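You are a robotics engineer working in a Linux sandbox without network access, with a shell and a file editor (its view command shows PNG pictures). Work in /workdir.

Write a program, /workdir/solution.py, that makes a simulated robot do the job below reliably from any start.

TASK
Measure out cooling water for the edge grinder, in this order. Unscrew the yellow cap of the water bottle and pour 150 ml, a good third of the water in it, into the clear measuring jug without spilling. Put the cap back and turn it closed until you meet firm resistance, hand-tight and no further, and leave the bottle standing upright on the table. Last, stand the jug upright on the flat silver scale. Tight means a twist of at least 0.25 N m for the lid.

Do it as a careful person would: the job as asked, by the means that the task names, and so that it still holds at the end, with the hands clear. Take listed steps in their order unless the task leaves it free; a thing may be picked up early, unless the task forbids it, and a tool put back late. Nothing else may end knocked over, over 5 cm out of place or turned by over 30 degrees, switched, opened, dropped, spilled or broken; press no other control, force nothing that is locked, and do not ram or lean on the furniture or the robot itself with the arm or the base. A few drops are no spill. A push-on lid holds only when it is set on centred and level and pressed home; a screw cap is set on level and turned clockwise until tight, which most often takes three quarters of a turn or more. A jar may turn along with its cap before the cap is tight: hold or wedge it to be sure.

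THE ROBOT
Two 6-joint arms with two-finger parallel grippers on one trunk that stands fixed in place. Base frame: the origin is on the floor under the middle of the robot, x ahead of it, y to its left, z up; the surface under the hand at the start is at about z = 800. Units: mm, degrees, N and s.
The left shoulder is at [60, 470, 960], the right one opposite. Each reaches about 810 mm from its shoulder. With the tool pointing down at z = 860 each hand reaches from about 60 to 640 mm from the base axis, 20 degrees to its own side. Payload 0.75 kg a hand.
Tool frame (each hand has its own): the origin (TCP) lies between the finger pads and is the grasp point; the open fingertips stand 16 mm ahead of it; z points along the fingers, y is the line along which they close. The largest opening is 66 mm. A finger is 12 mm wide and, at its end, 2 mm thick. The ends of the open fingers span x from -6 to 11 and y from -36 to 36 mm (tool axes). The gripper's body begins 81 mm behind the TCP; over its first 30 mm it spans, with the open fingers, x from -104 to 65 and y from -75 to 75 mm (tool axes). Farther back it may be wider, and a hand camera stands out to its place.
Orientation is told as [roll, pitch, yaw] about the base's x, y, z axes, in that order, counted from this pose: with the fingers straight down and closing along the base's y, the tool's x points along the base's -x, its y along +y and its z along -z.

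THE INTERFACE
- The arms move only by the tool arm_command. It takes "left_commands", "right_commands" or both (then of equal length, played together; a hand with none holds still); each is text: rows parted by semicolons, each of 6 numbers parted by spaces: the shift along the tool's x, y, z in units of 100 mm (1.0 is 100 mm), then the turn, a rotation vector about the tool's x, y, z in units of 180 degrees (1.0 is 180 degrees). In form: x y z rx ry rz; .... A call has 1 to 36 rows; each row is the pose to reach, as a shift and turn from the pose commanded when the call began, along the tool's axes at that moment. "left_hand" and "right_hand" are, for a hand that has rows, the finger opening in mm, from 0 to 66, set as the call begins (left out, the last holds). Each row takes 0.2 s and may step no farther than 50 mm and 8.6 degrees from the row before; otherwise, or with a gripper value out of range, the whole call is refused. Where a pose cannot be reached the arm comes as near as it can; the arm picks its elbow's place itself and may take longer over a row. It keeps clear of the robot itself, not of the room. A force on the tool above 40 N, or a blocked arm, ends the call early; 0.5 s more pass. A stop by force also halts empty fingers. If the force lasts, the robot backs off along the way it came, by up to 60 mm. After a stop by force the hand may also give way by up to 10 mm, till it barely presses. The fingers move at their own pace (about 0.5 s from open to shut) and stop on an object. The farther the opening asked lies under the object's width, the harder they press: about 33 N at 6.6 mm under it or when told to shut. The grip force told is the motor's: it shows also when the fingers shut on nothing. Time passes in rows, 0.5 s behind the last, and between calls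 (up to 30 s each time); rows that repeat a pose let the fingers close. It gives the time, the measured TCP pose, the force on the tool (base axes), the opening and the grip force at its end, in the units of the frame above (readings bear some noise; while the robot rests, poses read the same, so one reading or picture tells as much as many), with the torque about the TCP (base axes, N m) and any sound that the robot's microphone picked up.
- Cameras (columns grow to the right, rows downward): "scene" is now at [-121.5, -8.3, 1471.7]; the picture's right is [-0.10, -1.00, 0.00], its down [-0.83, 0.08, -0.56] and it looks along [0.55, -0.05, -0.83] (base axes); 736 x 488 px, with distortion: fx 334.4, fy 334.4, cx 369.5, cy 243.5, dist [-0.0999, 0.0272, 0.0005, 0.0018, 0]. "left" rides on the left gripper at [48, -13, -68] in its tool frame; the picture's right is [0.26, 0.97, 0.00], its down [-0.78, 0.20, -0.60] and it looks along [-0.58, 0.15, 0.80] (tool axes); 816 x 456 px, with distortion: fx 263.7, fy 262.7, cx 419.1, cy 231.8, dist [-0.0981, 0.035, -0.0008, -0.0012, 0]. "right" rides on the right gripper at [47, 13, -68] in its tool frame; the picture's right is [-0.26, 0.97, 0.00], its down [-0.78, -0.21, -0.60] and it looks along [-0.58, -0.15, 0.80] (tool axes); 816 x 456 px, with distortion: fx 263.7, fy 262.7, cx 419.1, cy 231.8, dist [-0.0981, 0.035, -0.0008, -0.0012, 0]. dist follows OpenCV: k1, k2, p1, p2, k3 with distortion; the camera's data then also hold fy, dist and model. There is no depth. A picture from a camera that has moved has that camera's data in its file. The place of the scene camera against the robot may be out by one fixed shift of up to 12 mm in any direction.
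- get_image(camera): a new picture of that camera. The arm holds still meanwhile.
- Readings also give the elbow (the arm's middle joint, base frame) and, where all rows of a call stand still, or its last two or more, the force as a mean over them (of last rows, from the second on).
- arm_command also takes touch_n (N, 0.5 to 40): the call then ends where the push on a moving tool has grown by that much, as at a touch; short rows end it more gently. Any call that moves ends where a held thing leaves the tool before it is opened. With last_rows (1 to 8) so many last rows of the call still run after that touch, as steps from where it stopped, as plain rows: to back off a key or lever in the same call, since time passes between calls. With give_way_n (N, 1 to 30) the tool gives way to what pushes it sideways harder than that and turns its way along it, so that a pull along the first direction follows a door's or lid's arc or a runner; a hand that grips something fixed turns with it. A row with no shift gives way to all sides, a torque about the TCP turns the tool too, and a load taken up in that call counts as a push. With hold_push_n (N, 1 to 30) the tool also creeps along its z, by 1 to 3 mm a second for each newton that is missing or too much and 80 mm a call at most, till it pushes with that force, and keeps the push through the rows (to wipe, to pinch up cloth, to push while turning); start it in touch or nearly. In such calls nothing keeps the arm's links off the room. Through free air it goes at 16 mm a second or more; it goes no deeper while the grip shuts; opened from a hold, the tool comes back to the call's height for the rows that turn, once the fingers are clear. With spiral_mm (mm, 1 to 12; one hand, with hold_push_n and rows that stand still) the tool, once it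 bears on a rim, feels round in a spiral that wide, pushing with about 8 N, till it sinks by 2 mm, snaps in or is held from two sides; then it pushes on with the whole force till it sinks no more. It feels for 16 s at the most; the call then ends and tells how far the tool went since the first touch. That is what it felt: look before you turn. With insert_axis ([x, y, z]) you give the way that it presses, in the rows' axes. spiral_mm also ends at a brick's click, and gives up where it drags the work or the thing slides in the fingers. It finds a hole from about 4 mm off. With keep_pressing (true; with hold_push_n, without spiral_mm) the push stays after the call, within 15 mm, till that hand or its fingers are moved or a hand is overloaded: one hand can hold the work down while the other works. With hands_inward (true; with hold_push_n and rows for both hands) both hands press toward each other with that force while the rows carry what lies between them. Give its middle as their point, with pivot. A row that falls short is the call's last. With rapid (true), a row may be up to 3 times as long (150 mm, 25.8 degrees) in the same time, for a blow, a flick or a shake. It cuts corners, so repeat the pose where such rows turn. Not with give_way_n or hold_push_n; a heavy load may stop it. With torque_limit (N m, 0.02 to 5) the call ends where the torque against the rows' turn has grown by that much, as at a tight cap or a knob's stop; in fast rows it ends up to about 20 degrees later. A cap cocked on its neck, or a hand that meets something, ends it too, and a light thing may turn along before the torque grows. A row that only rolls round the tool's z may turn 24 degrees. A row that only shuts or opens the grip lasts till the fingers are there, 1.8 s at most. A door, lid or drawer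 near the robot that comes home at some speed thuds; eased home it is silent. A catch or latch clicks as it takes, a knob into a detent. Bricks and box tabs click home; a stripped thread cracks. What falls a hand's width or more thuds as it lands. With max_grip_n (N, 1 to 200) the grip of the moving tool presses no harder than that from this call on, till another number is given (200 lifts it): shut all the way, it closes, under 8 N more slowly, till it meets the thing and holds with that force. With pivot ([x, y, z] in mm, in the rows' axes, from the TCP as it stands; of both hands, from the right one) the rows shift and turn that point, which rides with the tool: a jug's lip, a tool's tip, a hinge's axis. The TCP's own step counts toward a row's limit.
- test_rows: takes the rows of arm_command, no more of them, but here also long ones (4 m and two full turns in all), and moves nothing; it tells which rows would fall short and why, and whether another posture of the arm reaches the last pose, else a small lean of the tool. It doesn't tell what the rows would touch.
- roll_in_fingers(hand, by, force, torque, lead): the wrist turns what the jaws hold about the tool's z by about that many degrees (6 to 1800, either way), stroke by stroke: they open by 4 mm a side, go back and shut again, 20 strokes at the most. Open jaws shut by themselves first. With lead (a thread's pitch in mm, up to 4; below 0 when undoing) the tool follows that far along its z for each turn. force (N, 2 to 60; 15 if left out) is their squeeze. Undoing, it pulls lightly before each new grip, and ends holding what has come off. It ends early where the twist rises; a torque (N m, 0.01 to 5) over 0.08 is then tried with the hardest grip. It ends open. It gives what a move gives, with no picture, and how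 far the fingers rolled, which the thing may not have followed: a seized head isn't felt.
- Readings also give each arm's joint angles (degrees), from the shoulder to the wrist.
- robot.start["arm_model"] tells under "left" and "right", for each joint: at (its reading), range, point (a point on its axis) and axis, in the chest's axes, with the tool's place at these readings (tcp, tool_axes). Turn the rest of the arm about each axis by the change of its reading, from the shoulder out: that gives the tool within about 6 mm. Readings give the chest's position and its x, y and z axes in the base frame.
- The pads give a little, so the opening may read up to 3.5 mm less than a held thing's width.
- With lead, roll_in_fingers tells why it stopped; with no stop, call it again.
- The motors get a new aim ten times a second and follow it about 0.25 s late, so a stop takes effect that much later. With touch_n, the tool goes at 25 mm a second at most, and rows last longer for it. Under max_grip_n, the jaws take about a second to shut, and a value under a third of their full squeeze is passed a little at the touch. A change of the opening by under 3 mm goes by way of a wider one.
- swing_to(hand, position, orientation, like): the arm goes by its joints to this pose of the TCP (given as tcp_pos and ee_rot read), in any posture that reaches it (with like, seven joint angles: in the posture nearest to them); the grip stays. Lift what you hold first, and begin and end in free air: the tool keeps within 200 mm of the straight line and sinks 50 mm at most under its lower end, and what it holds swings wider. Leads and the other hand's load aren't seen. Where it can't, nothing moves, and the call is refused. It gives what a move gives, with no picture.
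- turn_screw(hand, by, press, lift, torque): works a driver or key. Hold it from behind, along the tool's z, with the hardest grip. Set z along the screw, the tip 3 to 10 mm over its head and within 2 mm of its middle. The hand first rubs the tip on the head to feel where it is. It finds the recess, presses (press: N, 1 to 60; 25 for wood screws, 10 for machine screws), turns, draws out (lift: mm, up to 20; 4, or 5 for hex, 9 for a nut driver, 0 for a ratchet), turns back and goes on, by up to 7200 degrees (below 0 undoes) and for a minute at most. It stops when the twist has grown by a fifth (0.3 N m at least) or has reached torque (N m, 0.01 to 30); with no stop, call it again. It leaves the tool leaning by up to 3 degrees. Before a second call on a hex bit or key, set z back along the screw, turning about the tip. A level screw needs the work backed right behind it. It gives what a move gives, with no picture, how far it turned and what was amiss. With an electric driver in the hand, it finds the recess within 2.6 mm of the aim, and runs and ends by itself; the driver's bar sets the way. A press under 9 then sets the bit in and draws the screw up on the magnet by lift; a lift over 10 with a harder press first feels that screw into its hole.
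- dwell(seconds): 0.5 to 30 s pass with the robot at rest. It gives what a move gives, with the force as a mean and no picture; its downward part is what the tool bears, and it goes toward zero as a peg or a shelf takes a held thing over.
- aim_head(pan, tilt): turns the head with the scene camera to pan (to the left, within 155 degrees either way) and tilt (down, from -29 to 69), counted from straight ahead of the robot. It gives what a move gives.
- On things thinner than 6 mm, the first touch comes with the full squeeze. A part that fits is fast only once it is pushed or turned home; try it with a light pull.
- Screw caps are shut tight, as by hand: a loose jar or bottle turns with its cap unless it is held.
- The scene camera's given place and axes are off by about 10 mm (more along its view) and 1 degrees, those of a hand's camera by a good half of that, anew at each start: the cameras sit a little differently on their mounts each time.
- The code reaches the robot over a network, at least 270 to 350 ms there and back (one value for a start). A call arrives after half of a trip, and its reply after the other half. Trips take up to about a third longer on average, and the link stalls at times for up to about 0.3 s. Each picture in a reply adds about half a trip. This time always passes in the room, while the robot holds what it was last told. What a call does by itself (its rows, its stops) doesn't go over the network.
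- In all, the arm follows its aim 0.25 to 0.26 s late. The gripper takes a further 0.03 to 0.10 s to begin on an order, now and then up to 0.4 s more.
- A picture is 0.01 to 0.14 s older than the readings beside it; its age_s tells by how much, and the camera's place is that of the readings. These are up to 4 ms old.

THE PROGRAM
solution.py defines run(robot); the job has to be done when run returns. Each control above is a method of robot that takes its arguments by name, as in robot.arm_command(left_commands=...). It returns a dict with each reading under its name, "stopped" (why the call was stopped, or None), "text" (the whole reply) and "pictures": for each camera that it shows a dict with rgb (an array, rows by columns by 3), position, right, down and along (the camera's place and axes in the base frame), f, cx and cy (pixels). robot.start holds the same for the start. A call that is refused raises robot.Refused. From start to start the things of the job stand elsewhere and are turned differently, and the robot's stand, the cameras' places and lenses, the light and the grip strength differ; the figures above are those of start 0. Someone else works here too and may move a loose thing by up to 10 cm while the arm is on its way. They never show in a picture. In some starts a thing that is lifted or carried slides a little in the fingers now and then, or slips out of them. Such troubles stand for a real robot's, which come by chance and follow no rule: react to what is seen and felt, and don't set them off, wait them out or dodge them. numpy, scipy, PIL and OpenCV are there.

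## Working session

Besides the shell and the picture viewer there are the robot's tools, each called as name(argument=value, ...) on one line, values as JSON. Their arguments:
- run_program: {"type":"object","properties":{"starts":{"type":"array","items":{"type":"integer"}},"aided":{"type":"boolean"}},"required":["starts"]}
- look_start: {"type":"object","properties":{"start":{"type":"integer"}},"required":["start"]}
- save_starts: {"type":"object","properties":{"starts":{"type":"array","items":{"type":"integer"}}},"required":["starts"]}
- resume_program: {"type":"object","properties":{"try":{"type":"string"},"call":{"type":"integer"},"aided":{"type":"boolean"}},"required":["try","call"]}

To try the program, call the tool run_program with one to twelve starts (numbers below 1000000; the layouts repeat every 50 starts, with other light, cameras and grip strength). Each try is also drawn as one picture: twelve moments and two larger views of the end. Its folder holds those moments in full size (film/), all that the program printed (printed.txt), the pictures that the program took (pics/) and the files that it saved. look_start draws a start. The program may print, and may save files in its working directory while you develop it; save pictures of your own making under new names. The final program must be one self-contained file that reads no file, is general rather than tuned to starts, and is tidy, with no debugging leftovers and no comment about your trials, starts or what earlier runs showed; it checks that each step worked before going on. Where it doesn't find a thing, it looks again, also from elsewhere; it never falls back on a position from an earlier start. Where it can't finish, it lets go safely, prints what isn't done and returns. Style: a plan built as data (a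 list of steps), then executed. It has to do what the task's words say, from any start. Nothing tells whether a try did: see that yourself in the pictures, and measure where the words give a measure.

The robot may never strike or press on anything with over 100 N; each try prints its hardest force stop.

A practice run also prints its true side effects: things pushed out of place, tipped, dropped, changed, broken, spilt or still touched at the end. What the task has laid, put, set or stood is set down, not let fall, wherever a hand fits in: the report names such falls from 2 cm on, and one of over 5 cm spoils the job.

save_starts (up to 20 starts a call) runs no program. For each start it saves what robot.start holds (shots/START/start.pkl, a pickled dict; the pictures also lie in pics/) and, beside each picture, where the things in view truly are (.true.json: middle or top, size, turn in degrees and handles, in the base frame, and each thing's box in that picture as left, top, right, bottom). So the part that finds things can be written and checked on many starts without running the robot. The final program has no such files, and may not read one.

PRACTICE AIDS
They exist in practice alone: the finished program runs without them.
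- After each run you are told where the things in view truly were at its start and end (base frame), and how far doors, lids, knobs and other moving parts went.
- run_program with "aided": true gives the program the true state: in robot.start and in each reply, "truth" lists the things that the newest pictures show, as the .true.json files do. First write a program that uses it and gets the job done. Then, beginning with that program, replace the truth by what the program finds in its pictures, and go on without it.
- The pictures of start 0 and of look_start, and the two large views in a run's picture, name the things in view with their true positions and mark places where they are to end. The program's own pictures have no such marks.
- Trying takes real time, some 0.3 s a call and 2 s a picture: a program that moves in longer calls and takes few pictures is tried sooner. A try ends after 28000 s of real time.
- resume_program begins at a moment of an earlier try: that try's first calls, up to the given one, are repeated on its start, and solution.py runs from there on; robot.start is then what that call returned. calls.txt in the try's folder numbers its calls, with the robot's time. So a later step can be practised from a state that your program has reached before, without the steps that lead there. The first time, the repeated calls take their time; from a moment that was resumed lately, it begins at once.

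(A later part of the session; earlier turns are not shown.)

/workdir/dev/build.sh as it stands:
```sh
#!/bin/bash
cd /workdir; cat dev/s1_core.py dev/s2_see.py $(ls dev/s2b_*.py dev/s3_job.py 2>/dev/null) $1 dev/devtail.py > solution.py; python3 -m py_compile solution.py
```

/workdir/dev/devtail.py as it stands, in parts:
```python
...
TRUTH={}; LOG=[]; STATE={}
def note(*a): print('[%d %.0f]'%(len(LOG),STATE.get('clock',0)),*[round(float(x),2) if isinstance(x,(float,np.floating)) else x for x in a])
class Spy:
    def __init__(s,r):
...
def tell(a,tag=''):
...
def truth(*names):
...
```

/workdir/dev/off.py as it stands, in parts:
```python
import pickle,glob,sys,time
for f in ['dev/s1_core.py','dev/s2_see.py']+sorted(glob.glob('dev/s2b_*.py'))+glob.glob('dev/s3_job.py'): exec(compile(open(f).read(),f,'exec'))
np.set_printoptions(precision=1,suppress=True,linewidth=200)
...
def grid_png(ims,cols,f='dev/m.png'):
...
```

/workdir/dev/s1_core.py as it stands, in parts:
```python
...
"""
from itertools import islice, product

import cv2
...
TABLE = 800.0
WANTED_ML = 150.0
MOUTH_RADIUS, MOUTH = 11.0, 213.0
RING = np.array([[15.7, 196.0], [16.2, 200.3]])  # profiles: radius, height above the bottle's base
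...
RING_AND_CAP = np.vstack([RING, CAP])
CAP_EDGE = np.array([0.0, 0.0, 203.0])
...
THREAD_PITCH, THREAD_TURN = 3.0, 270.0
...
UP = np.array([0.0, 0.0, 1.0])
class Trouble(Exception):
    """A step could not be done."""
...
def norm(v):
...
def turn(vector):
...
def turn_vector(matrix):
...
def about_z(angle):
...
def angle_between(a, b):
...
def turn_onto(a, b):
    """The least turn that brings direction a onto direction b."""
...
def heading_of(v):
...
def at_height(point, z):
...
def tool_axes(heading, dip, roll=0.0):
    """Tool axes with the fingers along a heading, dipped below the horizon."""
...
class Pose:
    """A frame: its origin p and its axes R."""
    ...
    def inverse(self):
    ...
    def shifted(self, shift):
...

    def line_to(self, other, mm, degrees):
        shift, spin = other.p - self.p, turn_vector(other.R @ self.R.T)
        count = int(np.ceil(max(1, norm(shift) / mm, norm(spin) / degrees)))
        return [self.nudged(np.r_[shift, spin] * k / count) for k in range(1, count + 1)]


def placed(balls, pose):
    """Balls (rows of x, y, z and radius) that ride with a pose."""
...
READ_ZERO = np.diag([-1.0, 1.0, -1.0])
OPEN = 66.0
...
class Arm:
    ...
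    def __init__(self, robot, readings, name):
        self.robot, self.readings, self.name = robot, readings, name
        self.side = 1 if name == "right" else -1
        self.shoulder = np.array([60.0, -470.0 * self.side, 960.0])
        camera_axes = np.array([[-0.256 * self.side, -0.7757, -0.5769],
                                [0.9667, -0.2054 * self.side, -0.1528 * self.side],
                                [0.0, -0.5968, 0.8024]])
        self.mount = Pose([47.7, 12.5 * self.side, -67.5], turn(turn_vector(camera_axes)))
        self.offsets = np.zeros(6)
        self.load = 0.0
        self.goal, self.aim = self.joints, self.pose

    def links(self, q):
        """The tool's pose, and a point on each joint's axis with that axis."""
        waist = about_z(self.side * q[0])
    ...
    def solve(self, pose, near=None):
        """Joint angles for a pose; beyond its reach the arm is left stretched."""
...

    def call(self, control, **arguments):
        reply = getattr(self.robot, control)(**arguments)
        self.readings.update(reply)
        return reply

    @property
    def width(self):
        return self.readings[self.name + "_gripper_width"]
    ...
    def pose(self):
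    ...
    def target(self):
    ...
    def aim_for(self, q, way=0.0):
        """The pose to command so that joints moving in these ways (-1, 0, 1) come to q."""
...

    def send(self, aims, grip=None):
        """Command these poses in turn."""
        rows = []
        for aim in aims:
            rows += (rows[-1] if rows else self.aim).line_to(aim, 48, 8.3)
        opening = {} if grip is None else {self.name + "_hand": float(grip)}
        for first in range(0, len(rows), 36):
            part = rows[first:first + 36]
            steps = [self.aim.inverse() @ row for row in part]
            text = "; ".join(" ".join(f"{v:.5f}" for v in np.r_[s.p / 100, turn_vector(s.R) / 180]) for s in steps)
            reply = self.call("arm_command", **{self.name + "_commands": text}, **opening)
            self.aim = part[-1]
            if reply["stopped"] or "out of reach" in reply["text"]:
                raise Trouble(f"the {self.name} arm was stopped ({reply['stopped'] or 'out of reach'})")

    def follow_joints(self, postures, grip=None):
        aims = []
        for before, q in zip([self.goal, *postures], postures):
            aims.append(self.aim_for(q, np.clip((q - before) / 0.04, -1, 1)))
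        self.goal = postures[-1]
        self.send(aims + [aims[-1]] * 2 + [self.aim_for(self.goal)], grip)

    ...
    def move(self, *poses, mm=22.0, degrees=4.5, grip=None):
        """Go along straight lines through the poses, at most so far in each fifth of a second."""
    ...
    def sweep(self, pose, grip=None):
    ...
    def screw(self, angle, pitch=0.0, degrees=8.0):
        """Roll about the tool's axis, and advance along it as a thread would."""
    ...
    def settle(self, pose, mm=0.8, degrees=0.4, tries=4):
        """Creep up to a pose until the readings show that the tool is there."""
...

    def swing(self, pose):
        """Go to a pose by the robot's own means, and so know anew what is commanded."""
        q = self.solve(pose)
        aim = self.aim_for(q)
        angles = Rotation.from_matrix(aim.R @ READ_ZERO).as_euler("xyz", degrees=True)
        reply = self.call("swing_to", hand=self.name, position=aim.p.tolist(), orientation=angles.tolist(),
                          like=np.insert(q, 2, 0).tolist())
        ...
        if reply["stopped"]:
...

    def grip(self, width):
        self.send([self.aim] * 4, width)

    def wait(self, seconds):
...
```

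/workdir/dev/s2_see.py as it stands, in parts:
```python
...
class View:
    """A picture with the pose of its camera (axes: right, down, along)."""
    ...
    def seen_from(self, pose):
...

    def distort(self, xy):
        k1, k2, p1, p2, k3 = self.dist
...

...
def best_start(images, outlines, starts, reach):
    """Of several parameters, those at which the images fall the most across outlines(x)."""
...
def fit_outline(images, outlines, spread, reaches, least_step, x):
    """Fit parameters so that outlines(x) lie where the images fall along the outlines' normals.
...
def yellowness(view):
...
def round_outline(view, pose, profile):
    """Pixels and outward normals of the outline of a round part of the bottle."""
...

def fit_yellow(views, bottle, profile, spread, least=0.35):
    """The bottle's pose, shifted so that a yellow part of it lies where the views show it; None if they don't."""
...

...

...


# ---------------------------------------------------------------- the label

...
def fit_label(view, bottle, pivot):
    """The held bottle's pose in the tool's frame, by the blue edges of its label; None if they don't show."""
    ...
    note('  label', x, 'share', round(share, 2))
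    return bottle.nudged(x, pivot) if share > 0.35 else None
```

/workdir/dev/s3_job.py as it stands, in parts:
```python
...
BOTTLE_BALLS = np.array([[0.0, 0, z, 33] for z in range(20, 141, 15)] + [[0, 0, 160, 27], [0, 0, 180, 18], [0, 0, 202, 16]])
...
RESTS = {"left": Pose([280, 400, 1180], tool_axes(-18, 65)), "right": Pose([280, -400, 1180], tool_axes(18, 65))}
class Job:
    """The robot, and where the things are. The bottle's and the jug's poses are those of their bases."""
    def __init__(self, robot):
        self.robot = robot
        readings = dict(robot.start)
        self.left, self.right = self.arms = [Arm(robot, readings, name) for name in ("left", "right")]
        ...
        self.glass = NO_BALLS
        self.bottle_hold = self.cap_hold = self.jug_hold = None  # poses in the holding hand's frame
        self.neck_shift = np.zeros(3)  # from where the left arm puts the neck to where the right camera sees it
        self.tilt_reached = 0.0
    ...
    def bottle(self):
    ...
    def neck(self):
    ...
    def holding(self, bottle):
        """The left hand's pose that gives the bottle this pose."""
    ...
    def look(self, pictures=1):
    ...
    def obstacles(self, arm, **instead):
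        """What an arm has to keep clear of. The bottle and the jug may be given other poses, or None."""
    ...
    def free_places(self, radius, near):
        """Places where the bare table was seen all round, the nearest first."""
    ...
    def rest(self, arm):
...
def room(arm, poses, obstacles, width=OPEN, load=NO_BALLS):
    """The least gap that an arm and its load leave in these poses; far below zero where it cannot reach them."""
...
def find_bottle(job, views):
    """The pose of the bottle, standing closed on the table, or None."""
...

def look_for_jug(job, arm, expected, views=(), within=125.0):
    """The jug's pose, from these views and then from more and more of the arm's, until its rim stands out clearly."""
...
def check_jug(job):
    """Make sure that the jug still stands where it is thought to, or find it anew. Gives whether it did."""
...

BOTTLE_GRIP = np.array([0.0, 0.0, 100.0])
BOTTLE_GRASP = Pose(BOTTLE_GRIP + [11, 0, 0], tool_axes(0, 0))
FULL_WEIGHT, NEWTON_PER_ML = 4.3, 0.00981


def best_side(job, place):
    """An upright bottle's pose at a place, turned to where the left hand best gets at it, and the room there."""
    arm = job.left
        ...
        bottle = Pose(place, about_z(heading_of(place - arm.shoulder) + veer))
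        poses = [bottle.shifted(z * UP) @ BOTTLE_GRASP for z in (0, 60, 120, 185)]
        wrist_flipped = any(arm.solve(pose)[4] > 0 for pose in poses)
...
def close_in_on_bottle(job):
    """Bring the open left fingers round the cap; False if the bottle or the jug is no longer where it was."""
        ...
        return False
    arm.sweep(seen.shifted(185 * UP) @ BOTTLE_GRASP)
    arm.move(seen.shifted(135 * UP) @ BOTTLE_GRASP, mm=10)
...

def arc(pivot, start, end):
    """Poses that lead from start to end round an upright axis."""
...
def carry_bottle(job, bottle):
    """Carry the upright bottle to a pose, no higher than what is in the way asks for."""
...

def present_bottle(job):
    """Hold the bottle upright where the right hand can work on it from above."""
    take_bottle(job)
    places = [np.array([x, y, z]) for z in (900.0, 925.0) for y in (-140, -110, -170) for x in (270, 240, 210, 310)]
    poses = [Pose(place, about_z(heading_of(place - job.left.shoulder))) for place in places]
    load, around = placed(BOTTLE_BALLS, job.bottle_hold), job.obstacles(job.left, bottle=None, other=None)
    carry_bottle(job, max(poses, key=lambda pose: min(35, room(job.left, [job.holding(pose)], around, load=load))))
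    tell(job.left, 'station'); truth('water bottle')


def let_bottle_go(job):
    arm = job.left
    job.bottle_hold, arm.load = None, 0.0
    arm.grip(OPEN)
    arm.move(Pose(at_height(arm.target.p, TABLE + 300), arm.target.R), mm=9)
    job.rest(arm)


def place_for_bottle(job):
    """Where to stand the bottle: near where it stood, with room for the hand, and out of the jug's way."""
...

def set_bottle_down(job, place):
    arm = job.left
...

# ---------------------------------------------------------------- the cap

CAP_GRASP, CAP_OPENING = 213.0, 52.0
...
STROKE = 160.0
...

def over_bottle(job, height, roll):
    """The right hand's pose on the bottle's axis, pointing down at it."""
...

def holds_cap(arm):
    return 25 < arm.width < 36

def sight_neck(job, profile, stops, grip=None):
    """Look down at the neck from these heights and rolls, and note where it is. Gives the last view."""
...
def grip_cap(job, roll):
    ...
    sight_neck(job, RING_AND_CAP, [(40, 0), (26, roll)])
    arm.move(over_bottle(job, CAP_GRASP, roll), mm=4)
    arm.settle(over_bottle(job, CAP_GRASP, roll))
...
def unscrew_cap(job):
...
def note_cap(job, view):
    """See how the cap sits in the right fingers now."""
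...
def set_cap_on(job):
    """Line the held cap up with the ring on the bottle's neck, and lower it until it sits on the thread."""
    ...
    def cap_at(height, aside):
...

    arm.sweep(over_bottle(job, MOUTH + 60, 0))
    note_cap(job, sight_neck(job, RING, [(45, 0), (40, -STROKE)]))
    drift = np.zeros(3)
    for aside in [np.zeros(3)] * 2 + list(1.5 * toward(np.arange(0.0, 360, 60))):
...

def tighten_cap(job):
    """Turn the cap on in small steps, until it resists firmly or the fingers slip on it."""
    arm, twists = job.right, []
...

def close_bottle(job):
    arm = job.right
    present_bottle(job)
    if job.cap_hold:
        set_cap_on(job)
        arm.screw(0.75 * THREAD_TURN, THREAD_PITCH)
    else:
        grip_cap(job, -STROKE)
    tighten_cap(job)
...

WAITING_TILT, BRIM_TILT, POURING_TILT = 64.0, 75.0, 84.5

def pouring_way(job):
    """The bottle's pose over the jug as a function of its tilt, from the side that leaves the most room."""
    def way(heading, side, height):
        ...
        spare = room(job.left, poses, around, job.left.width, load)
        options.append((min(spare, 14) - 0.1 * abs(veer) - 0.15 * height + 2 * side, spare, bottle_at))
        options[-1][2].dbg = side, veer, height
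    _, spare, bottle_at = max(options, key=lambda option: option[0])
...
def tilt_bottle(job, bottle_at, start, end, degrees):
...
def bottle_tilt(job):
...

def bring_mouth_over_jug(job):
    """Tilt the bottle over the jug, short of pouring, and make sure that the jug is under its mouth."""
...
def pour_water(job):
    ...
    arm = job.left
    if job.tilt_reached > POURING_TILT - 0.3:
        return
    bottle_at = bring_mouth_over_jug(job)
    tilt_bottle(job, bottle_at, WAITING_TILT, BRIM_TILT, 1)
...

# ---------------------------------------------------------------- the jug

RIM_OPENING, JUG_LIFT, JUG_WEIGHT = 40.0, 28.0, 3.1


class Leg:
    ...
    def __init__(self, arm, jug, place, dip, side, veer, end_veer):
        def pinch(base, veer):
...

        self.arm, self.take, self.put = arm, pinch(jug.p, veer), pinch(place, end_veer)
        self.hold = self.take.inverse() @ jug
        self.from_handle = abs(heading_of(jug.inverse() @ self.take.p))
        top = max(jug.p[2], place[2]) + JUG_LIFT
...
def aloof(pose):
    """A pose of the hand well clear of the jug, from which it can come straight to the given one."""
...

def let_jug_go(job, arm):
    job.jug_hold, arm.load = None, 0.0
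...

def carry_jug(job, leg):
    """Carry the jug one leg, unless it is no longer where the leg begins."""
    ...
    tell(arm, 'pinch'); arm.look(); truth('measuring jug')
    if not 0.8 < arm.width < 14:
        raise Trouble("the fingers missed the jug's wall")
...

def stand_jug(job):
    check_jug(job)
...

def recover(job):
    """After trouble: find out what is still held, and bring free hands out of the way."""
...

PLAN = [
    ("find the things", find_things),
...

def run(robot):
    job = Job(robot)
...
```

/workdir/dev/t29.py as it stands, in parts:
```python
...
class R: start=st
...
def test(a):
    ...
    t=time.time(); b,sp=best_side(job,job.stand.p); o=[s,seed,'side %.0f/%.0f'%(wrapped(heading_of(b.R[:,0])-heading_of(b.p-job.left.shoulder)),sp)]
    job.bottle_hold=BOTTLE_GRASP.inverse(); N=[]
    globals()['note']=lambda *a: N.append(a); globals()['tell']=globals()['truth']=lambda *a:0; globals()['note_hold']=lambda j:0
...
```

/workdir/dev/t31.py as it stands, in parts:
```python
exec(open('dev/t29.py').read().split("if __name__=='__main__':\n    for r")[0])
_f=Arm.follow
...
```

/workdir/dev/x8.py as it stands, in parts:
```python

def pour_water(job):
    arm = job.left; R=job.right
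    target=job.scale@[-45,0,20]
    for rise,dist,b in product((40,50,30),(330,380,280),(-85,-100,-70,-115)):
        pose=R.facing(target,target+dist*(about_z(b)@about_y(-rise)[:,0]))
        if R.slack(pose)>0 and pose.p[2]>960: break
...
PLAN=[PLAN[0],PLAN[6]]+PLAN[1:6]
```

```bash
cd /workdir && python3 - <<'E'
def sub(f,a,b,new):
    s=open(f).read(); i=s.index(a); j=s.index(b,i) if b else len(s); open(f,'w').write(s[:i]+new+s[j:])
def rep(f,a,new):
    s=open(f).read(); assert s.count(a)==1,(a,s.count(a)); open(f,'w').write(s.replace(a,new))
import inspect
open('dev/ed.py','w').write('''def sub(f,a,b,new):
    s=open(f).read(); i=s.index(a); j=s.index(b,i) if b else len(s); open(f,'w').write(s[:i]+new+s[j:])
def rep(f,a,new):
    s=open(f).read(); assert s.count(a)==1,(a,s.count(a)); open(f,'w').write(s.replace(a,new))
C,S,F,J='dev/s1_core.py','dev/s2_see.py','dev/s2b_find.py','dev/s3_job.py'
''')
C,S,F,J='dev/s1_core.py','dev/s2_see.py','dev/s2b_find.py','dev/s3_job.py'
rep(C,"""        self.goal, self.aim = self.joints, self.pose

    def links""","""        self.goal, self.aim = self.joints, self.pose
        self.stops_known = 0

    def links""")
rep(C,"""        self.readings.update(reply)
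        return reply
""","""        self.readings.update(reply)
        reason = reply["stopped"] or ("out of reach" if "out of reach" in reply["text"] else None)
        self.readings["stops"] += bool(reason)
        return reason
""")
rep(C,'''    def call(self, control, **arguments):
''','''    def call(self, control, **arguments):
        """Use a control, and keep its readings. Gives why it was stopped, or None."""
''')
sub(C,"    def send(self","    def follow_joints",'''    def command(self, aim, q):
        """Command a pose outright, by the robot's own means of getting there."""
        angles = Rotation.from_matrix(aim.R @ READ_ZERO).as_euler("xyz", degrees=True)
        reason = self.call("swing_to", hand=self.name, position=aim.p.tolist(), orientation=angles.tolist(),
                           like=np.insert(q, 2, 0).tolist())
        if reason:
            self.give_up(reason)
        self.aim, self.stops_known = aim, self.readings["stops"]

    def give_up(self, reason):
        self.goal, self.aim = self.joints, self.aim_for(self.joints)
        raise Trouble(f"the {self.name} arm was stopped ({reason})")

    def send(self, aims, grip=None):
        """Command these poses in turn.

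        A stop resets what both arms are commanded, so that is given anew. The friction in a stretched arm can
        read as a force; where the arm was still following its rows at such a stop, it goes on.
        """
        rows, stops = [], 0
        for aim in aims:
            rows += (rows[-1] if rows else self.aim).line_to(aim, 48, 8.3)
        opening = {} if grip is None else {self.name + "_hand": float(grip)}
        while rows:
            if self.stops_known < self.readings["stops"]:
                self.command(self.aim, self.joints)
            steps = [self.aim.inverse() @ row for row in rows[:36]]
            text = "; ".join(" ".join(f"{v:.5f}" for v in np.r_[s.p / 100, turn_vector(s.R) / 180]) for s in steps)
            reason = self.call("arm_command", **{self.name + "_commands": text}, **opening)
            done = len(steps)
            if reason:
                stops += 1
                row = re.search(r"row (\\d+).*the force", reason)
                here, last = self.aim_for(self.joints), int(row.group(1)) if row else 0
                off, done = min(((here.distance(rows[k]), k + 1) for k in range(max(0, last - 4), last)), default=(np.inf, 0))
                if off > 20 or stops > 10:
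                    self.give_up(reason)
            self.aim, rows = rows[done - 1], rows[done:]

''')
sub(C,"    def swing(self","    def grip(self",'''    def swing(self, pose):
        self.goal = self.solve(pose)
        self.command(self.aim_for(self.goal), self.goal)

''')
rep(C,"from itertools import islice, product\n","import re\nfrom itertools import islice, product\n")
rep(C,"    def line_to(self",'''    def distance(self, other):
        """In mm, with a degree counted as two of them."""
        return norm(other.p - self.p) + 2 * norm(turn_vector(other.R @ self.R.T))

    def line_to(self''')
rep(S,"    def distort(self",'''    def reduced(self, factor):
        """The same view with fewer pixels."""
        if factor <= 1:
            return self
        rgb = cv2.resize(self.rgb, None, fx=1 / factor, fy=1 / factor, interpolation=cv2.INTER_AREA)
        (f, fy), (cx, cy) = self.focal / factor, (self.centre + 0.5) / factor - 0.5
        return View(dict(self.picture, rgb=rgb, f=f, fy=fy, cx=cx, cy=cy), self.pose)

    def distort(self''')
sub(S,"def fit_yellow","# ---------------------------------------------------------------- the label",'''def fit_yellow(views, bottle, profile, spread, least=0.4):
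    """The bottle's pose, shifted so that a yellow part of it lies where the views show it; None if they don't."""
    spread = np.array(spread, float)
    views = [view.reduced(view.focal[0] / norm(bottle @ CAP_EDGE - view.pose.p) / 2.5) for view in views]
    images = [yellowness(view)[0] for view in views]

    def outlines(x):
        return [round_outline(view, bottle.shifted(x), profile) for view in views]

    shifts = [np.arange(-2 * (limit // 2), limit + 0.01, 2) for limit in np.minimum(2 * spread, [14, 14, 4])]
    start = best_start(images, outlines, product(*shifts), 3)
    x, share = fit_outline(images, outlines, spread, (6, 3, 2), 10, start)
    note('  yellow', len(profile), bottle.p + x, 'moved', x, 'share', round(share, 2), len(views))
    return bottle.shifted(x) if share > least and norm(x / spread) < 6 else None


''')
E
cat > dev/t34.py <<'E'
exec(open('dev/off.py').read())
def note(*a): print(*a)
ims=[]
for run,calls,p in (('013_start10',(64,69,79,89,99),(348.5,171,800)),('013_start16',(69,),(480,147,800)),('013_start1',(70,),(364.8,243,802))):
  for t,v,T in views('runs/'+run):
    if v.picture['call'] in calls:
        b=fit_yellow([v],Pose(p),RING_AND_CAP,[3,3,1],0); im=v.rgb.copy(); P=round_outline(v,b,RING_AND_CAP)[0]
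        for u in P: cv2.circle(im,tuple(u.round().astype(int)),1,(255,0,0),-1)
        c=P.mean(0).astype(int); ims.append(im[max(0,c[1]-130):max(0,c[1]-130)+260,c[0]-130:c[0]+130])
grid_png(ims,4)
E
python3 dev/t34.py
```

```text
  yellow 5 [348.4 170.9 800.1] moved [-0.1 -0.1  0.1] share 0.96 1
  yellow 5 [347.8 170.5 801.2] moved [-0.7 -0.5  1.2] share 0.5 1
  yellow 5 [346.5 171.6 800.1] moved [-2.   0.6  0.1] share 0.6 1
  yellow 5 [346.9 171.4 800.5] moved [-1.6  0.4  0.5] share 0.67 1
  yellow 5 [347.3 171.  800.6] moved [-1.2 -0.   0.6] share 0.48 1
  yellow 5 [477.1 148.4 799.6] moved [-2.9  1.4 -0.4] share 0.5 1
  yellow 5 [364.  243.3 801.8] moved [-0.8  0.3 -0.2] share 0.73 1
```

View /workdir/dev/m.png

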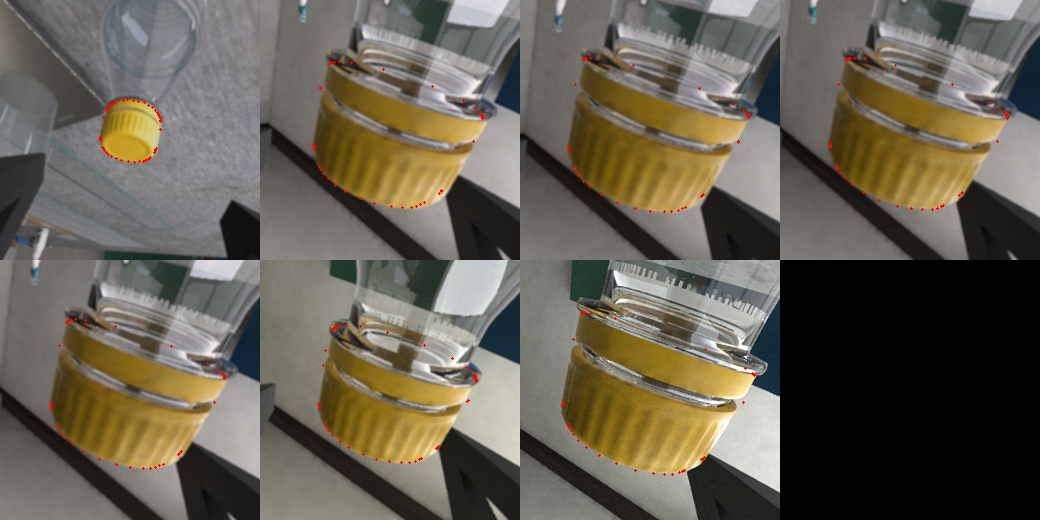

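```bash
cd /workdir && python3 - <<'E'
exec(open('dev/ed.py').read())
rep(J,"readings = dict(robot.start)","readings = dict(robot.start, stops=0)")
rep(J,"""        self.bottle_hold = self.cap_hold = self.jug_hold = None  # poses in the holding hand's frame
""","""        self.bottle_hold = self.cap_hold = None  # poses in the holding hand's frame
        self.hold_is_good = False
        self.leg = None  # the carry of the jug that is under way
""")
sub(J,"BOTTLE_GRIP =","def best_side",'''BOTTLE_GRIP = np.array([0.0, 0.0, 100.0])
BOTTLE_GRASP = Pose(BOTTLE_GRIP + [3, 0, 0], tool_axes(0, 0))
BOTTLE_PASS = Pose(BOTTLE_GRIP + [11, 0, 0], tool_axes(0, 0))  # deeper in, the open fingers stand wider apart
FULL_WEIGHT, NEWTON_PER_ML = 4.3, 0.00981


''')
rep(J,"poses = [bottle.shifted(z * UP) @ BOTTLE_GRASP for z in (0, 60, 120, 185)]","poses = [bottle @ BOTTLE_GRASP] + [bottle.shifted(z * UP) @ BOTTLE_PASS for z in (0, 60, 120, 185)]")
sub(J,"    arm.sweep(seen.shifted(185","def arc(",'''    arm.sweep(seen.shifted(185 * UP) @ BOTTLE_PASS)
    arm.move(seen.shifted(135 * UP) @ BOTTLE_PASS, mm=10)
    seen = check_jug(job) and fit_yellow([arm.look()], seen, RING_AND_CAP, [1.5, 1.5, 0.7], least=0.25)
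    if not seen:
        arm.move(arm.target.shifted(60 * UP))
        return False
    job.stand = Pose(at_height(seen.p, TABLE), seen.R)
    return True


def holds_bottle(arm):
    return 45 < arm.width < 64


def note_hold(job):
    """See how the bottle sits in the left fingers now. Gives how far its mouth has shifted in them."""
    arm, before = job.left, job.bottle_hold
    if not holds_bottle(arm):
        raise Trouble("the bottle slipped out of the fingers")
    meant = BOTTLE_GRASP.inverse()
    seen = fit_label(arm.look().seen_from(arm.mount), meant, meant @ BOTTLE_GRIP)
    job.hold_is_good = bool(seen) and (seen @ BOTTLE_GRASP).distance(Pose([0, 0, 0])) < 28
    job.bottle_hold = seen or before
    return norm(job.bottle_hold @ CAP_EDGE - before @ CAP_EDGE)


def grip_bottle(job):
    """With the open fingers round the standing bottle: shut them, and lift it."""
    arm, grasp = job.left, job.stand @ BOTTLE_GRASP
    arm.move(grasp, mm=4)
    arm.grip(0)
    tell(arm, 'grip')
    if not holds_bottle(arm):
        raise Trouble("the fingers missed the bottle")
    job.bottle_hold = arm.pose.inverse() @ job.stand
    note_hold(job); truth('water bottle')
    arm.load = FULL_WEIGHT - NEWTON_PER_ML * WANTED_ML * (job.tilt_reached > 0)
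    arm.move(grasp.shifted(15 * UP), mm=3)


def take_bottle(job):
    arm = job.left
    if job.bottle_hold:
        return
    for _ in range(4):
        job.rest(arm)
        job.stand = look_for_bottle(job)
        if close_in_on_bottle(job):
            arm.move(job.stand.shifted(85 * UP) @ BOTTLE_PASS, mm=8)
            arm.settle(arm.target, mm=1.5, tries=2)
            arm.move(job.stand @ BOTTLE_PASS, mm=7)
            return grip_bottle(job)
    raise Trouble("the bottle does not stay in one place")


''')
rep(J,"def look_for_jug(",'''def look_for_bottle(job):
    bottle = find_bottle(job, (look() for look in (job.look, job.left.look, job.right.look)))
    if not bottle:
        raise Trouble("the bottle is not to be seen standing closed on the table")
    return bottle


def look_for_jug(''')
sub(J,"def present_bottle","def place_for_bottle",'''def present_bottle(job):
    """Hold the bottle upright where the right hand can work on it from above."""
    arm = job.left
    places = [np.array([x, y, z]) for z in (900.0, 925.0) for y in (-140, -110, -170) for x in (270, 240, 210, 310)]
    poses = [Pose(place, about_z(heading_of(place - arm.shoulder))) for place in places]
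    for _ in range(3):
        secure_bottle(job)
        load, around = placed(BOTTLE_BALLS, job.bottle_hold), job.obstacles(arm, bottle=None, other=None)
        carry_bottle(job, max(poses, key=lambda pose: min(35, room(arm, [job.holding(pose)], around, load=load))))
        tell(arm, 'station'); truth('water bottle')
        if job.hold_is_good:
            return
    raise Trouble("the bottle does not stay put in the fingers")


''')
sub(J,"def set_bottle_down","# ---------------------------------------------------------------- the cap",'''def set_down(arm, pose):
    """Lower a load to a pose, and on until it holds the hand up."""
    arm.move(pose, mm=2.5)
    arm.load = 0.0
    for depth in (4, 8, 12, 16, 20, 24):
        arm.move(pose.shifted(-depth * UP), mm=1.5)
        tell(arm, 'down')
        if arm.pose.p[2] > arm.target.p[2] + 2.5:
            return
    raise Trouble(f"nothing takes the {arm.name} hand's load")


def set_bottle_down(job):
    """Stand the bottle on the table, and open the fingers round it."""
    arm = job.left
    check_jug(job)
    place = place_for_bottle(job)
    carry_bottle(job, place.shifted(22 * UP))
    set_down(arm, job.holding(place))
    note_hold(job); truth('water bottle')
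    job.stand = Pose(at_height(job.bottle.p, TABLE), place.R)
    job.bottle_hold = None
    arm.grip(OPEN)


def secure_bottle(job):
    """Have the bottle in the left hand; where it has slid far in the fingers, put it down and grip it anew."""
    take_bottle(job)
    if not job.hold_is_good:
        set_bottle_down(job)
        grip_bottle(job)


def stand_bottle(job):
    arm = job.left
    if job.bottle_hold:
        set_bottle_down(job)
        arm.move(job.stand @ BOTTLE_PASS, mm=4)
        arm.move(job.stand.shifted(200 * UP) @ BOTTLE_PASS, mm=9)
        job.rest(arm)
    job.stand = look_for_bottle(job); truth('water bottle', 'lid')


''')
sub(J,"def over_bottle","def holds_cap",'''def over_bottle(job, height, roll, aside=0.0):
    """The right hand's pose on the bottle's axis, pointing down at it; or aside, with the camera nearer the axis."""
    place = job.neck @ [0, 0, height]
    axes = tool_axes(heading_of(place - job.right.shoulder), 90, roll + job.right.offsets[5])
    return Pose(place, turn_onto(UP, job.neck.R[:, 2]) @ axes) @ Pose([-aside, 0, 0])


''')
sub(J,"def sight_neck","    arm.move(over_bottle(job, CAP_GRASP, roll), mm=4)",'''def sight_neck(job, profile, stops, aside):
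    """Look down at the neck from these heights and rolls, and note where it is."""
    taken = []
    for height, roll in stops:
        job.right.sweep(over_bottle(job, MOUTH + height, roll, aside))
        view = job.right.look()
        taken.append((view, job.left.pose.inverse() @ view.pose))
        views = [view.seen_from(job.left.pose @ pose) for view, pose in taken]
        seen = fit_yellow(views, job.neck, profile, [7, 7, 2] if len(views) == 1 else [3, 3, 3])
        if not seen:
            job.neck_shift = np.zeros(3)
            raise Trouble("the bottle's neck is not to be seen")
        job.neck_shift = seen.p - job.bottle.p
    note('neck shift', job.neck_shift, 'axis', job.neck.R[:, 2] * 57.3)
    return view


def grip_cap(job, roll):
    arm = job.right
    arm.sweep(over_bottle(job, MOUTH + 65, 0, 15), CAP_OPENING)
    sight_neck(job, RING_AND_CAP, [(45, 0), (32, roll)], 15)
    arm.move(over_bottle(job, MOUTH + 28, roll), mm=6)
''')
rep(J,"""    arm.sweep(over_bottle(job, MOUTH + 60, 0))
    note_cap(job, sight_neck(job, RING, [(45, 0), (40, -STROKE)]))
""","""    arm.sweep(over_bottle(job, MOUTH + 65, 0, 35))
    view = sight_neck(job, RING, [(40, 0), (32, -STROKE)], 35)
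    job.neck_shift = (fit_yellow([view], job.neck, RING, [2, 2, 0.01]) or job.neck).p - job.bottle.p
    note_cap(job, view)
    arm.move(cap_at(28, np.zeros(3)), mm=6)
""")
sub(J,"def close_bottle","    tighten_cap(job)\n",'''def close_bottle(job):
    """Screw the cap on. One that is on the neck from a try that went wrong is first taken off again."""
    arm = job.right
    unscrew_cap(job)
    present_bottle(job)
    set_cap_on(job)
    arm.screw(0.75 * THREAD_TURN, THREAD_PITCH)
''')
rep(J,"WAITING_TILT, BRIM_TILT, POURING_TILT = 64.0, 75.0, 84.5","WAITING_TILT, BRIM_TILT, POURING_TILT = 64.0, 76.0, 85.3")
rep(J,"""        options.append((min(spare, 14) - 0.1 * abs(veer) - 0.15 * height + 2 * side, spare, bottle_at))
""","""        stretch = max(0, 80 - job.left.solve(poses[0])[2])
        options.append((min(spare, 14) - 0.1 * abs(veer) - 0.15 * (height + stretch) + 2 * side, spare, bottle_at))
""")
sub(J,"def bring_mouth_over_jug","# ---------------------------------------------------------------- the jug",'''def bring_mouth_over_jug(job, bottle_at):
    """Tilt the bottle, short of pouring. Gives whether it is still well held and the jug still under its mouth."""
    for start, end, degrees in ((0, 45, 2.5), (45, WAITING_TILT, 1.5)):
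        tilt_bottle(job, bottle_at, start, end, degrees)
        note_hold(job)
        if not (job.hold_is_good and check_jug(job)):
            return False
    return True


def let_water_run(job, bottle_at):
    """Tilt the bottle as far as leaves the rest of its water standing level with the lip, and let it run out."""
    arm, tilt = job.left, POURING_TILT - 1
    tilt_bottle(job, bottle_at, WAITING_TILT, BRIM_TILT, 1)
    arm.load = FULL_WEIGHT - NEWTON_PER_ML * WANTED_ML / 2
    tilt_bottle(job, bottle_at, BRIM_TILT, tilt, 0.3)
    note_hold(job)
    held = 0
    for _ in range(8):
        missing = POURING_TILT - bottle_tilt(job)
        if missing > 0.15:
            tilt_bottle(job, bottle_at, tilt, tilt + 0.9 * missing, 0.3)
            tilt, held = tilt + 0.9 * missing, 0
        elif held < 2:
            arm.wait(3.5)
            held += 1
        note('tilt', tilt, bottle_tilt(job), angle_between(UP, -arm.pose.R[:, 0]))
    job.tilt_reached = bottle_tilt(job)
    note_hold(job); note('TILT', job.tilt_reached, bottle_tilt(job), angle_between(UP, -arm.pose.R[:, 0])); job.look(); truth('water bottle')


def pour_water(job):
    for _ in range(4):
        secure_bottle(job)
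        check_jug(job)
        bottle_at = pouring_way(job)
        carry_bottle(job, bottle_at(0))
        try:
            if bring_mouth_over_jug(job, bottle_at):
                let_water_run(job, bottle_at)
        finally:
            if holds_bottle(job.left):
                tilt_bottle(job, bottle_at, bottle_tilt(job), 0, 2.5)
        if job.tilt_reached > POURING_TILT - 0.3:
            return
    raise Trouble("the bottle could not be tilted over the jug")


''')
rep(J,'''        self.arm, self.take, self.put = arm, pinch(jug.p, veer), pinch(place, end_veer)
        self.hold = self.take.inverse() @ jug
''','''        self.arm, self.take = arm, pinch(jug.p, veer)
        self.hold = self.take.inverse() @ jug.shifted(about_z(heading_of(self.take.R[:, 1]) - 90) @ (JUG_SWING * [1, side, 1]))
        self.put = pinch(place, end_veer)
        self.put = self.put.shifted(place - (self.put @ self.hold).p)
''')
rep(J,"RIM_OPENING, JUG_LIFT, JUG_WEIGHT = 40.0, 28.0, 3.1\n","RIM_OPENING, JUG_LIFT, JUG_WEIGHT = 40.0, 28.0, 3.1\nJUG_SWING = np.array([9.0, -7.0, 0.0])  # how the pinch shifts the jug's base: ahead of the fingers, and across them\n")
sub(J,"def let_jug_go","def carry_jug",'''def holds_jug(arm):
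    return 0.8 < arm.width < 16


def set_jug_down(job, put):
    arm = job.leg.arm
    set_down(arm, put)
    arm.look(); truth('measuring jug')
    job.jug, job.leg = put @ job.leg.hold, None
    arm.grip(RIM_OPENING)
    above = put.shifted(60 * UP)
    arm.move(above, aloof(above), mm=8)
    job.rest(arm)


''')
sub(J,"    if not 0.8 < arm.width < 14:","def stand_jug",'''    if not holds_jug(arm):
        raise Trouble("the fingers missed the jug's wall")
    job.leg, arm.load = leg, JUG_WEIGHT
    arm.move(leg.lifted, mm=4)
    tell(arm, 'lifted')
    arm.move(leg.over, mm=10, degrees=3)
    tell(arm, 'over'); arm.look(); truth('measuring jug')
    set_jug_down(job, leg.put)


''')
sub(J,"def recover","PLAN = [",'''def withdraw(job, arm, opening=None):
    """Open a hand where it is, and take it straight up and away."""
    arm.load = 0.0
    if opening:
        arm.grip(opening)
    if arm.target.p[2] < 1150:
        arm.move(arm.target.shifted(max(45, 1085 - arm.target.p[2]) * UP), mm=8)
    job.rest(arm)


def recover(job):
    """After trouble: find out what is still held, put the jug down, and bring free hands out of the way."""
    leg = job.leg
    if leg:
        put, over = min((leg.take, leg.lifted), (leg.put, leg.over), key=lambda end: norm(end[0].p - leg.arm.pose.p))
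        if holds_jug(leg.arm):
            leg.arm.move(over, mm=8, degrees=3)
            set_jug_down(job, put)
        else:
            job.jug, job.leg = Pose(at_height(leg.arm.pose.p, put.p[2]), leg.arm.pose.R) @ leg.hold, None
    if not holds_cap(job.right):
        job.cap_hold = None
    withdraw(job, job.right, None if job.cap_hold else 46)
    if not (job.bottle_hold and holds_bottle(job.left)):
        job.bottle_hold = None
        withdraw(job, job.left, OPEN if abs(job.left.pose.R[2, 2]) < 0.3 else RIM_OPENING)


def let_go(job):
    """Put down what is still held: the bottle, and the cap on a free place of the table."""
    if job.bottle_hold:
        stand_bottle(job)
    if job.cap_hold:
        arm, around = job.right, job.obstacles(job.right)
        poses = (Pose(place + 16 * UP, tool_axes(heading_of(place - arm.shoulder), 90)) for place in job.free_places(40, RESTS["right"].p))
        pose = next((pose for pose in poses if room(arm, [pose, pose.shifted(200 * UP)], around) > 15), None)
        if pose:
            arm.sweep(pose.shifted(250 * UP))
            arm.move(pose.shifted(25 * UP), mm=12)
            arm.move(pose, mm=3)
            withdraw(job, arm, CAP_OPENING)


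''')
sub(J,"def run(",None,'''def attempt(job, *steps):
    """Do steps in turn. Gives whether they all worked."""
    try:
        for step in steps:
            step(job)
    except (Trouble, job.robot.Refused) as trouble:
        print(f"Trouble: {trouble}.")
        job.look(); job.left.look(); job.right.look(); truth('water bottle', 'lid', 'measuring jug')
        return False
    return True


def run(robot):
    job = Job(robot)
    for number, (_, step) in enumerate(PLAN):
        if not (attempt(job, step) or attempt(job, recover, step) or attempt(job, recover, step)):
            attempt(job, recover, let_go)
            print("Not done: " + "; ".join(name for name, _ in PLAN[number:]) + ".")
            return
''')
rep(J,'''def pour_water(job):
    for _ in range(4):
        secure_bottle(job)''','''def pour_water(job):
    for _ in range(5):
        if job.tilt_reached > POURING_TILT - 0.3:
            return
        secure_bottle(job)''')
rep(J,'''        if job.tilt_reached > POURING_TILT - 0.3:
            return
    raise Trouble("the bottle could not be tilted''','''    raise Trouble("the bottle could not be tilted''')
s=open('dev/t29.py').read().replace("job.bottle_hold=BOTTLE_GRASP.inverse();","job.bottle_hold=BOTTLE_GRASP.inverse(); job.hold_is_good=True;"); open('dev/t29.py','w').write(s)
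rep(S,"share > 0.35 else None\n\n\n","share > 0.5 else None\n\n\n")
E
python3 dev/t29.py 0 | cut -c1-250; dev/build.sh
```

```text
0 0 side 0/82 [ 270. -140.  900.] ((1, 0, 12), 15) moved 0/82 carry 1090/32 1009/67 1009/67 1090/32 ('right', 75, -1, -12, 0, 0) 1s
1 0 side 0/171 [ 270. -140.  900.] ((1, 0, 12), 16) moved 0/171 carry 1000/126 1009/72 1009/72 1000/126 ('left', 50, 1, 0, 25, 0) 1s
2 0 side 0/85 [ 270. -140.  900.] ((1, 0, 12), 16) moved 93/153 carry 1000/105 1009/72 1009/72 1000/170 ('left', 60, 1, 0, 25, 0) 1s
3 0 side 0/63 [ 270. -140.  900.] ((1, 0, 12), 16) moved 96/125 carry 1000/68 1009/73 1009/73 1000/68 ('left', 75, 1, 12, 0, 189) ('right', 75, 1, 0, 0, 0) 1s
4 0 side 0/36 [ 270. -140.  900.] ((1, 0, 12), 16) moved 130/119 carry 1000/61 1009/72 1009/72 1000/134 ('left', 42, -1, -36, -25, 0) 1s
5 0 side 0/87 [ 270. -140.  900.] ((1, 0, 12), 16) moved 0/87 carry 1000/47 1009/68 1009/68 1000/47 ('right', 60, 1, 0, 0, 0) 1s
6 0 side 0/101 [ 270. -140.  900.] ((1, 0, 12), 16) moved 0/101 carry 1000/50 1009/68 1009/68 1000/50 ('right', 75, -1, -12, 0, 0) 1s
7 0 side 0/42 [ 270. -140.  900.] ((1, 30, 12), 16) moved 90/88 carry 1090/30 1009/73 1009/73 1090/30 ('right', 60, -1, -24, 0, 0) 1s
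8 0 side 0/92 [ 270. -140.  900.] ((1, 0, 12), 16) moved 0/92 carry 1000/61 1009/72 1009/72 1000/61 ('left', 42, 1, 0, 25, 0) 1s
9 0 side 0/60 [ 270. -140.  900.] ((1, 0, 12), 15) moved 0/60 carry 1090/30 1009/67 1009/67 1090/30 ('right', 60, -1, -24, 0, 0) 1s
10 0 side 0/135 [ 270. -140.  900.] ((1, 0, 12), 16) moved 0/135 carry 1000/132 1009/72 1009/72 1000/132 ('left', 60, 1, 0, 25, 0) 1s
11 0 side 0/109 [ 270. -140.  900.] ((1, 0, 12), 16) moved 0/109 carry 1000/126 1009/72 1009/72 1000/126 ('right', 42, -1, -36, 25, 0) 1s
12 0 side 0/54 [ 270. -140.  900.] ((1, 15, 12), 16) moved 91/82 carry 1090/30 1009/72 1009/72 1090/30 ('left', 60, -1, 0, -25, 0) 1s
13 0 side 0/92 [ 270. -140.  900.] ((1, 15, 12), 16) moved 99/185 carry 1000/39 1009/72 1009/72 1000/92 ('left', 42, 1, 24, 25, 19) 1s
14 0 side 0/67 [ 270. -140.  900.] ((1, 0, 12), 15) moved 0/67 carry 1090/30 1009/67 1009/67 1090/30 ('right', 60, -1, -24, 0, 0) 1s
15 0 side 0/54 [ 270. -140.  900.] ((1, 0, 25), 20) moved 0/54 carry 1090/36 1022/60 1022/60 1090/36 ('left', 60, 1, 48, 25, 0) 1s
16 0 side 0/21 [ 270. -140.  900.] ((1, 0, 12), 14) moved 92/84 carry 1090/30 1009/67 1009/67 1090/30 ('right', 60, -1, -12, 0, 0) 1s
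17 0 side 0/46 [ 270. -140.  900.] ((1, 0, 12), 16) moved 87/126 carry 1000/58 1009/70 1009/70 1000/107 ('left', 42, -1, 0, -25, 0) 1s
18 0 side 0/33 [ 270. -140.  900.] ((1, -30, 12), 16) moved 103/95 carry 1090/30 1039/28 1039/28 1090/30 ('right', 60, -1, -24, 0, 0) 1s
19 0 side 0/84 [ 270. -140.  900.] ((1, 0, 12), 16) moved 0/84 carry 1000/32 1009/72 1009/72 1000/32 ('left', 60, 1, -12, 25, 0) 1s
```

```bash
cd /workdir && python3 - <<'E'
exec(open('dev/ed.py').read())
D='dev/devtail.py'
rep(D,"else x for x in a])\nclass Spy","else x for x in a],file=NOTES,flush=True)\nNOTES=open('n.txt','w')\nclass Spy")
rep(J,'''        print(f"Trouble: {trouble}.")\n''','''        print(f"Trouble: {trouble}."); note('TROUBLE', trouble)\n''')
E
dev/build.sh
```

```text
(no output)
```

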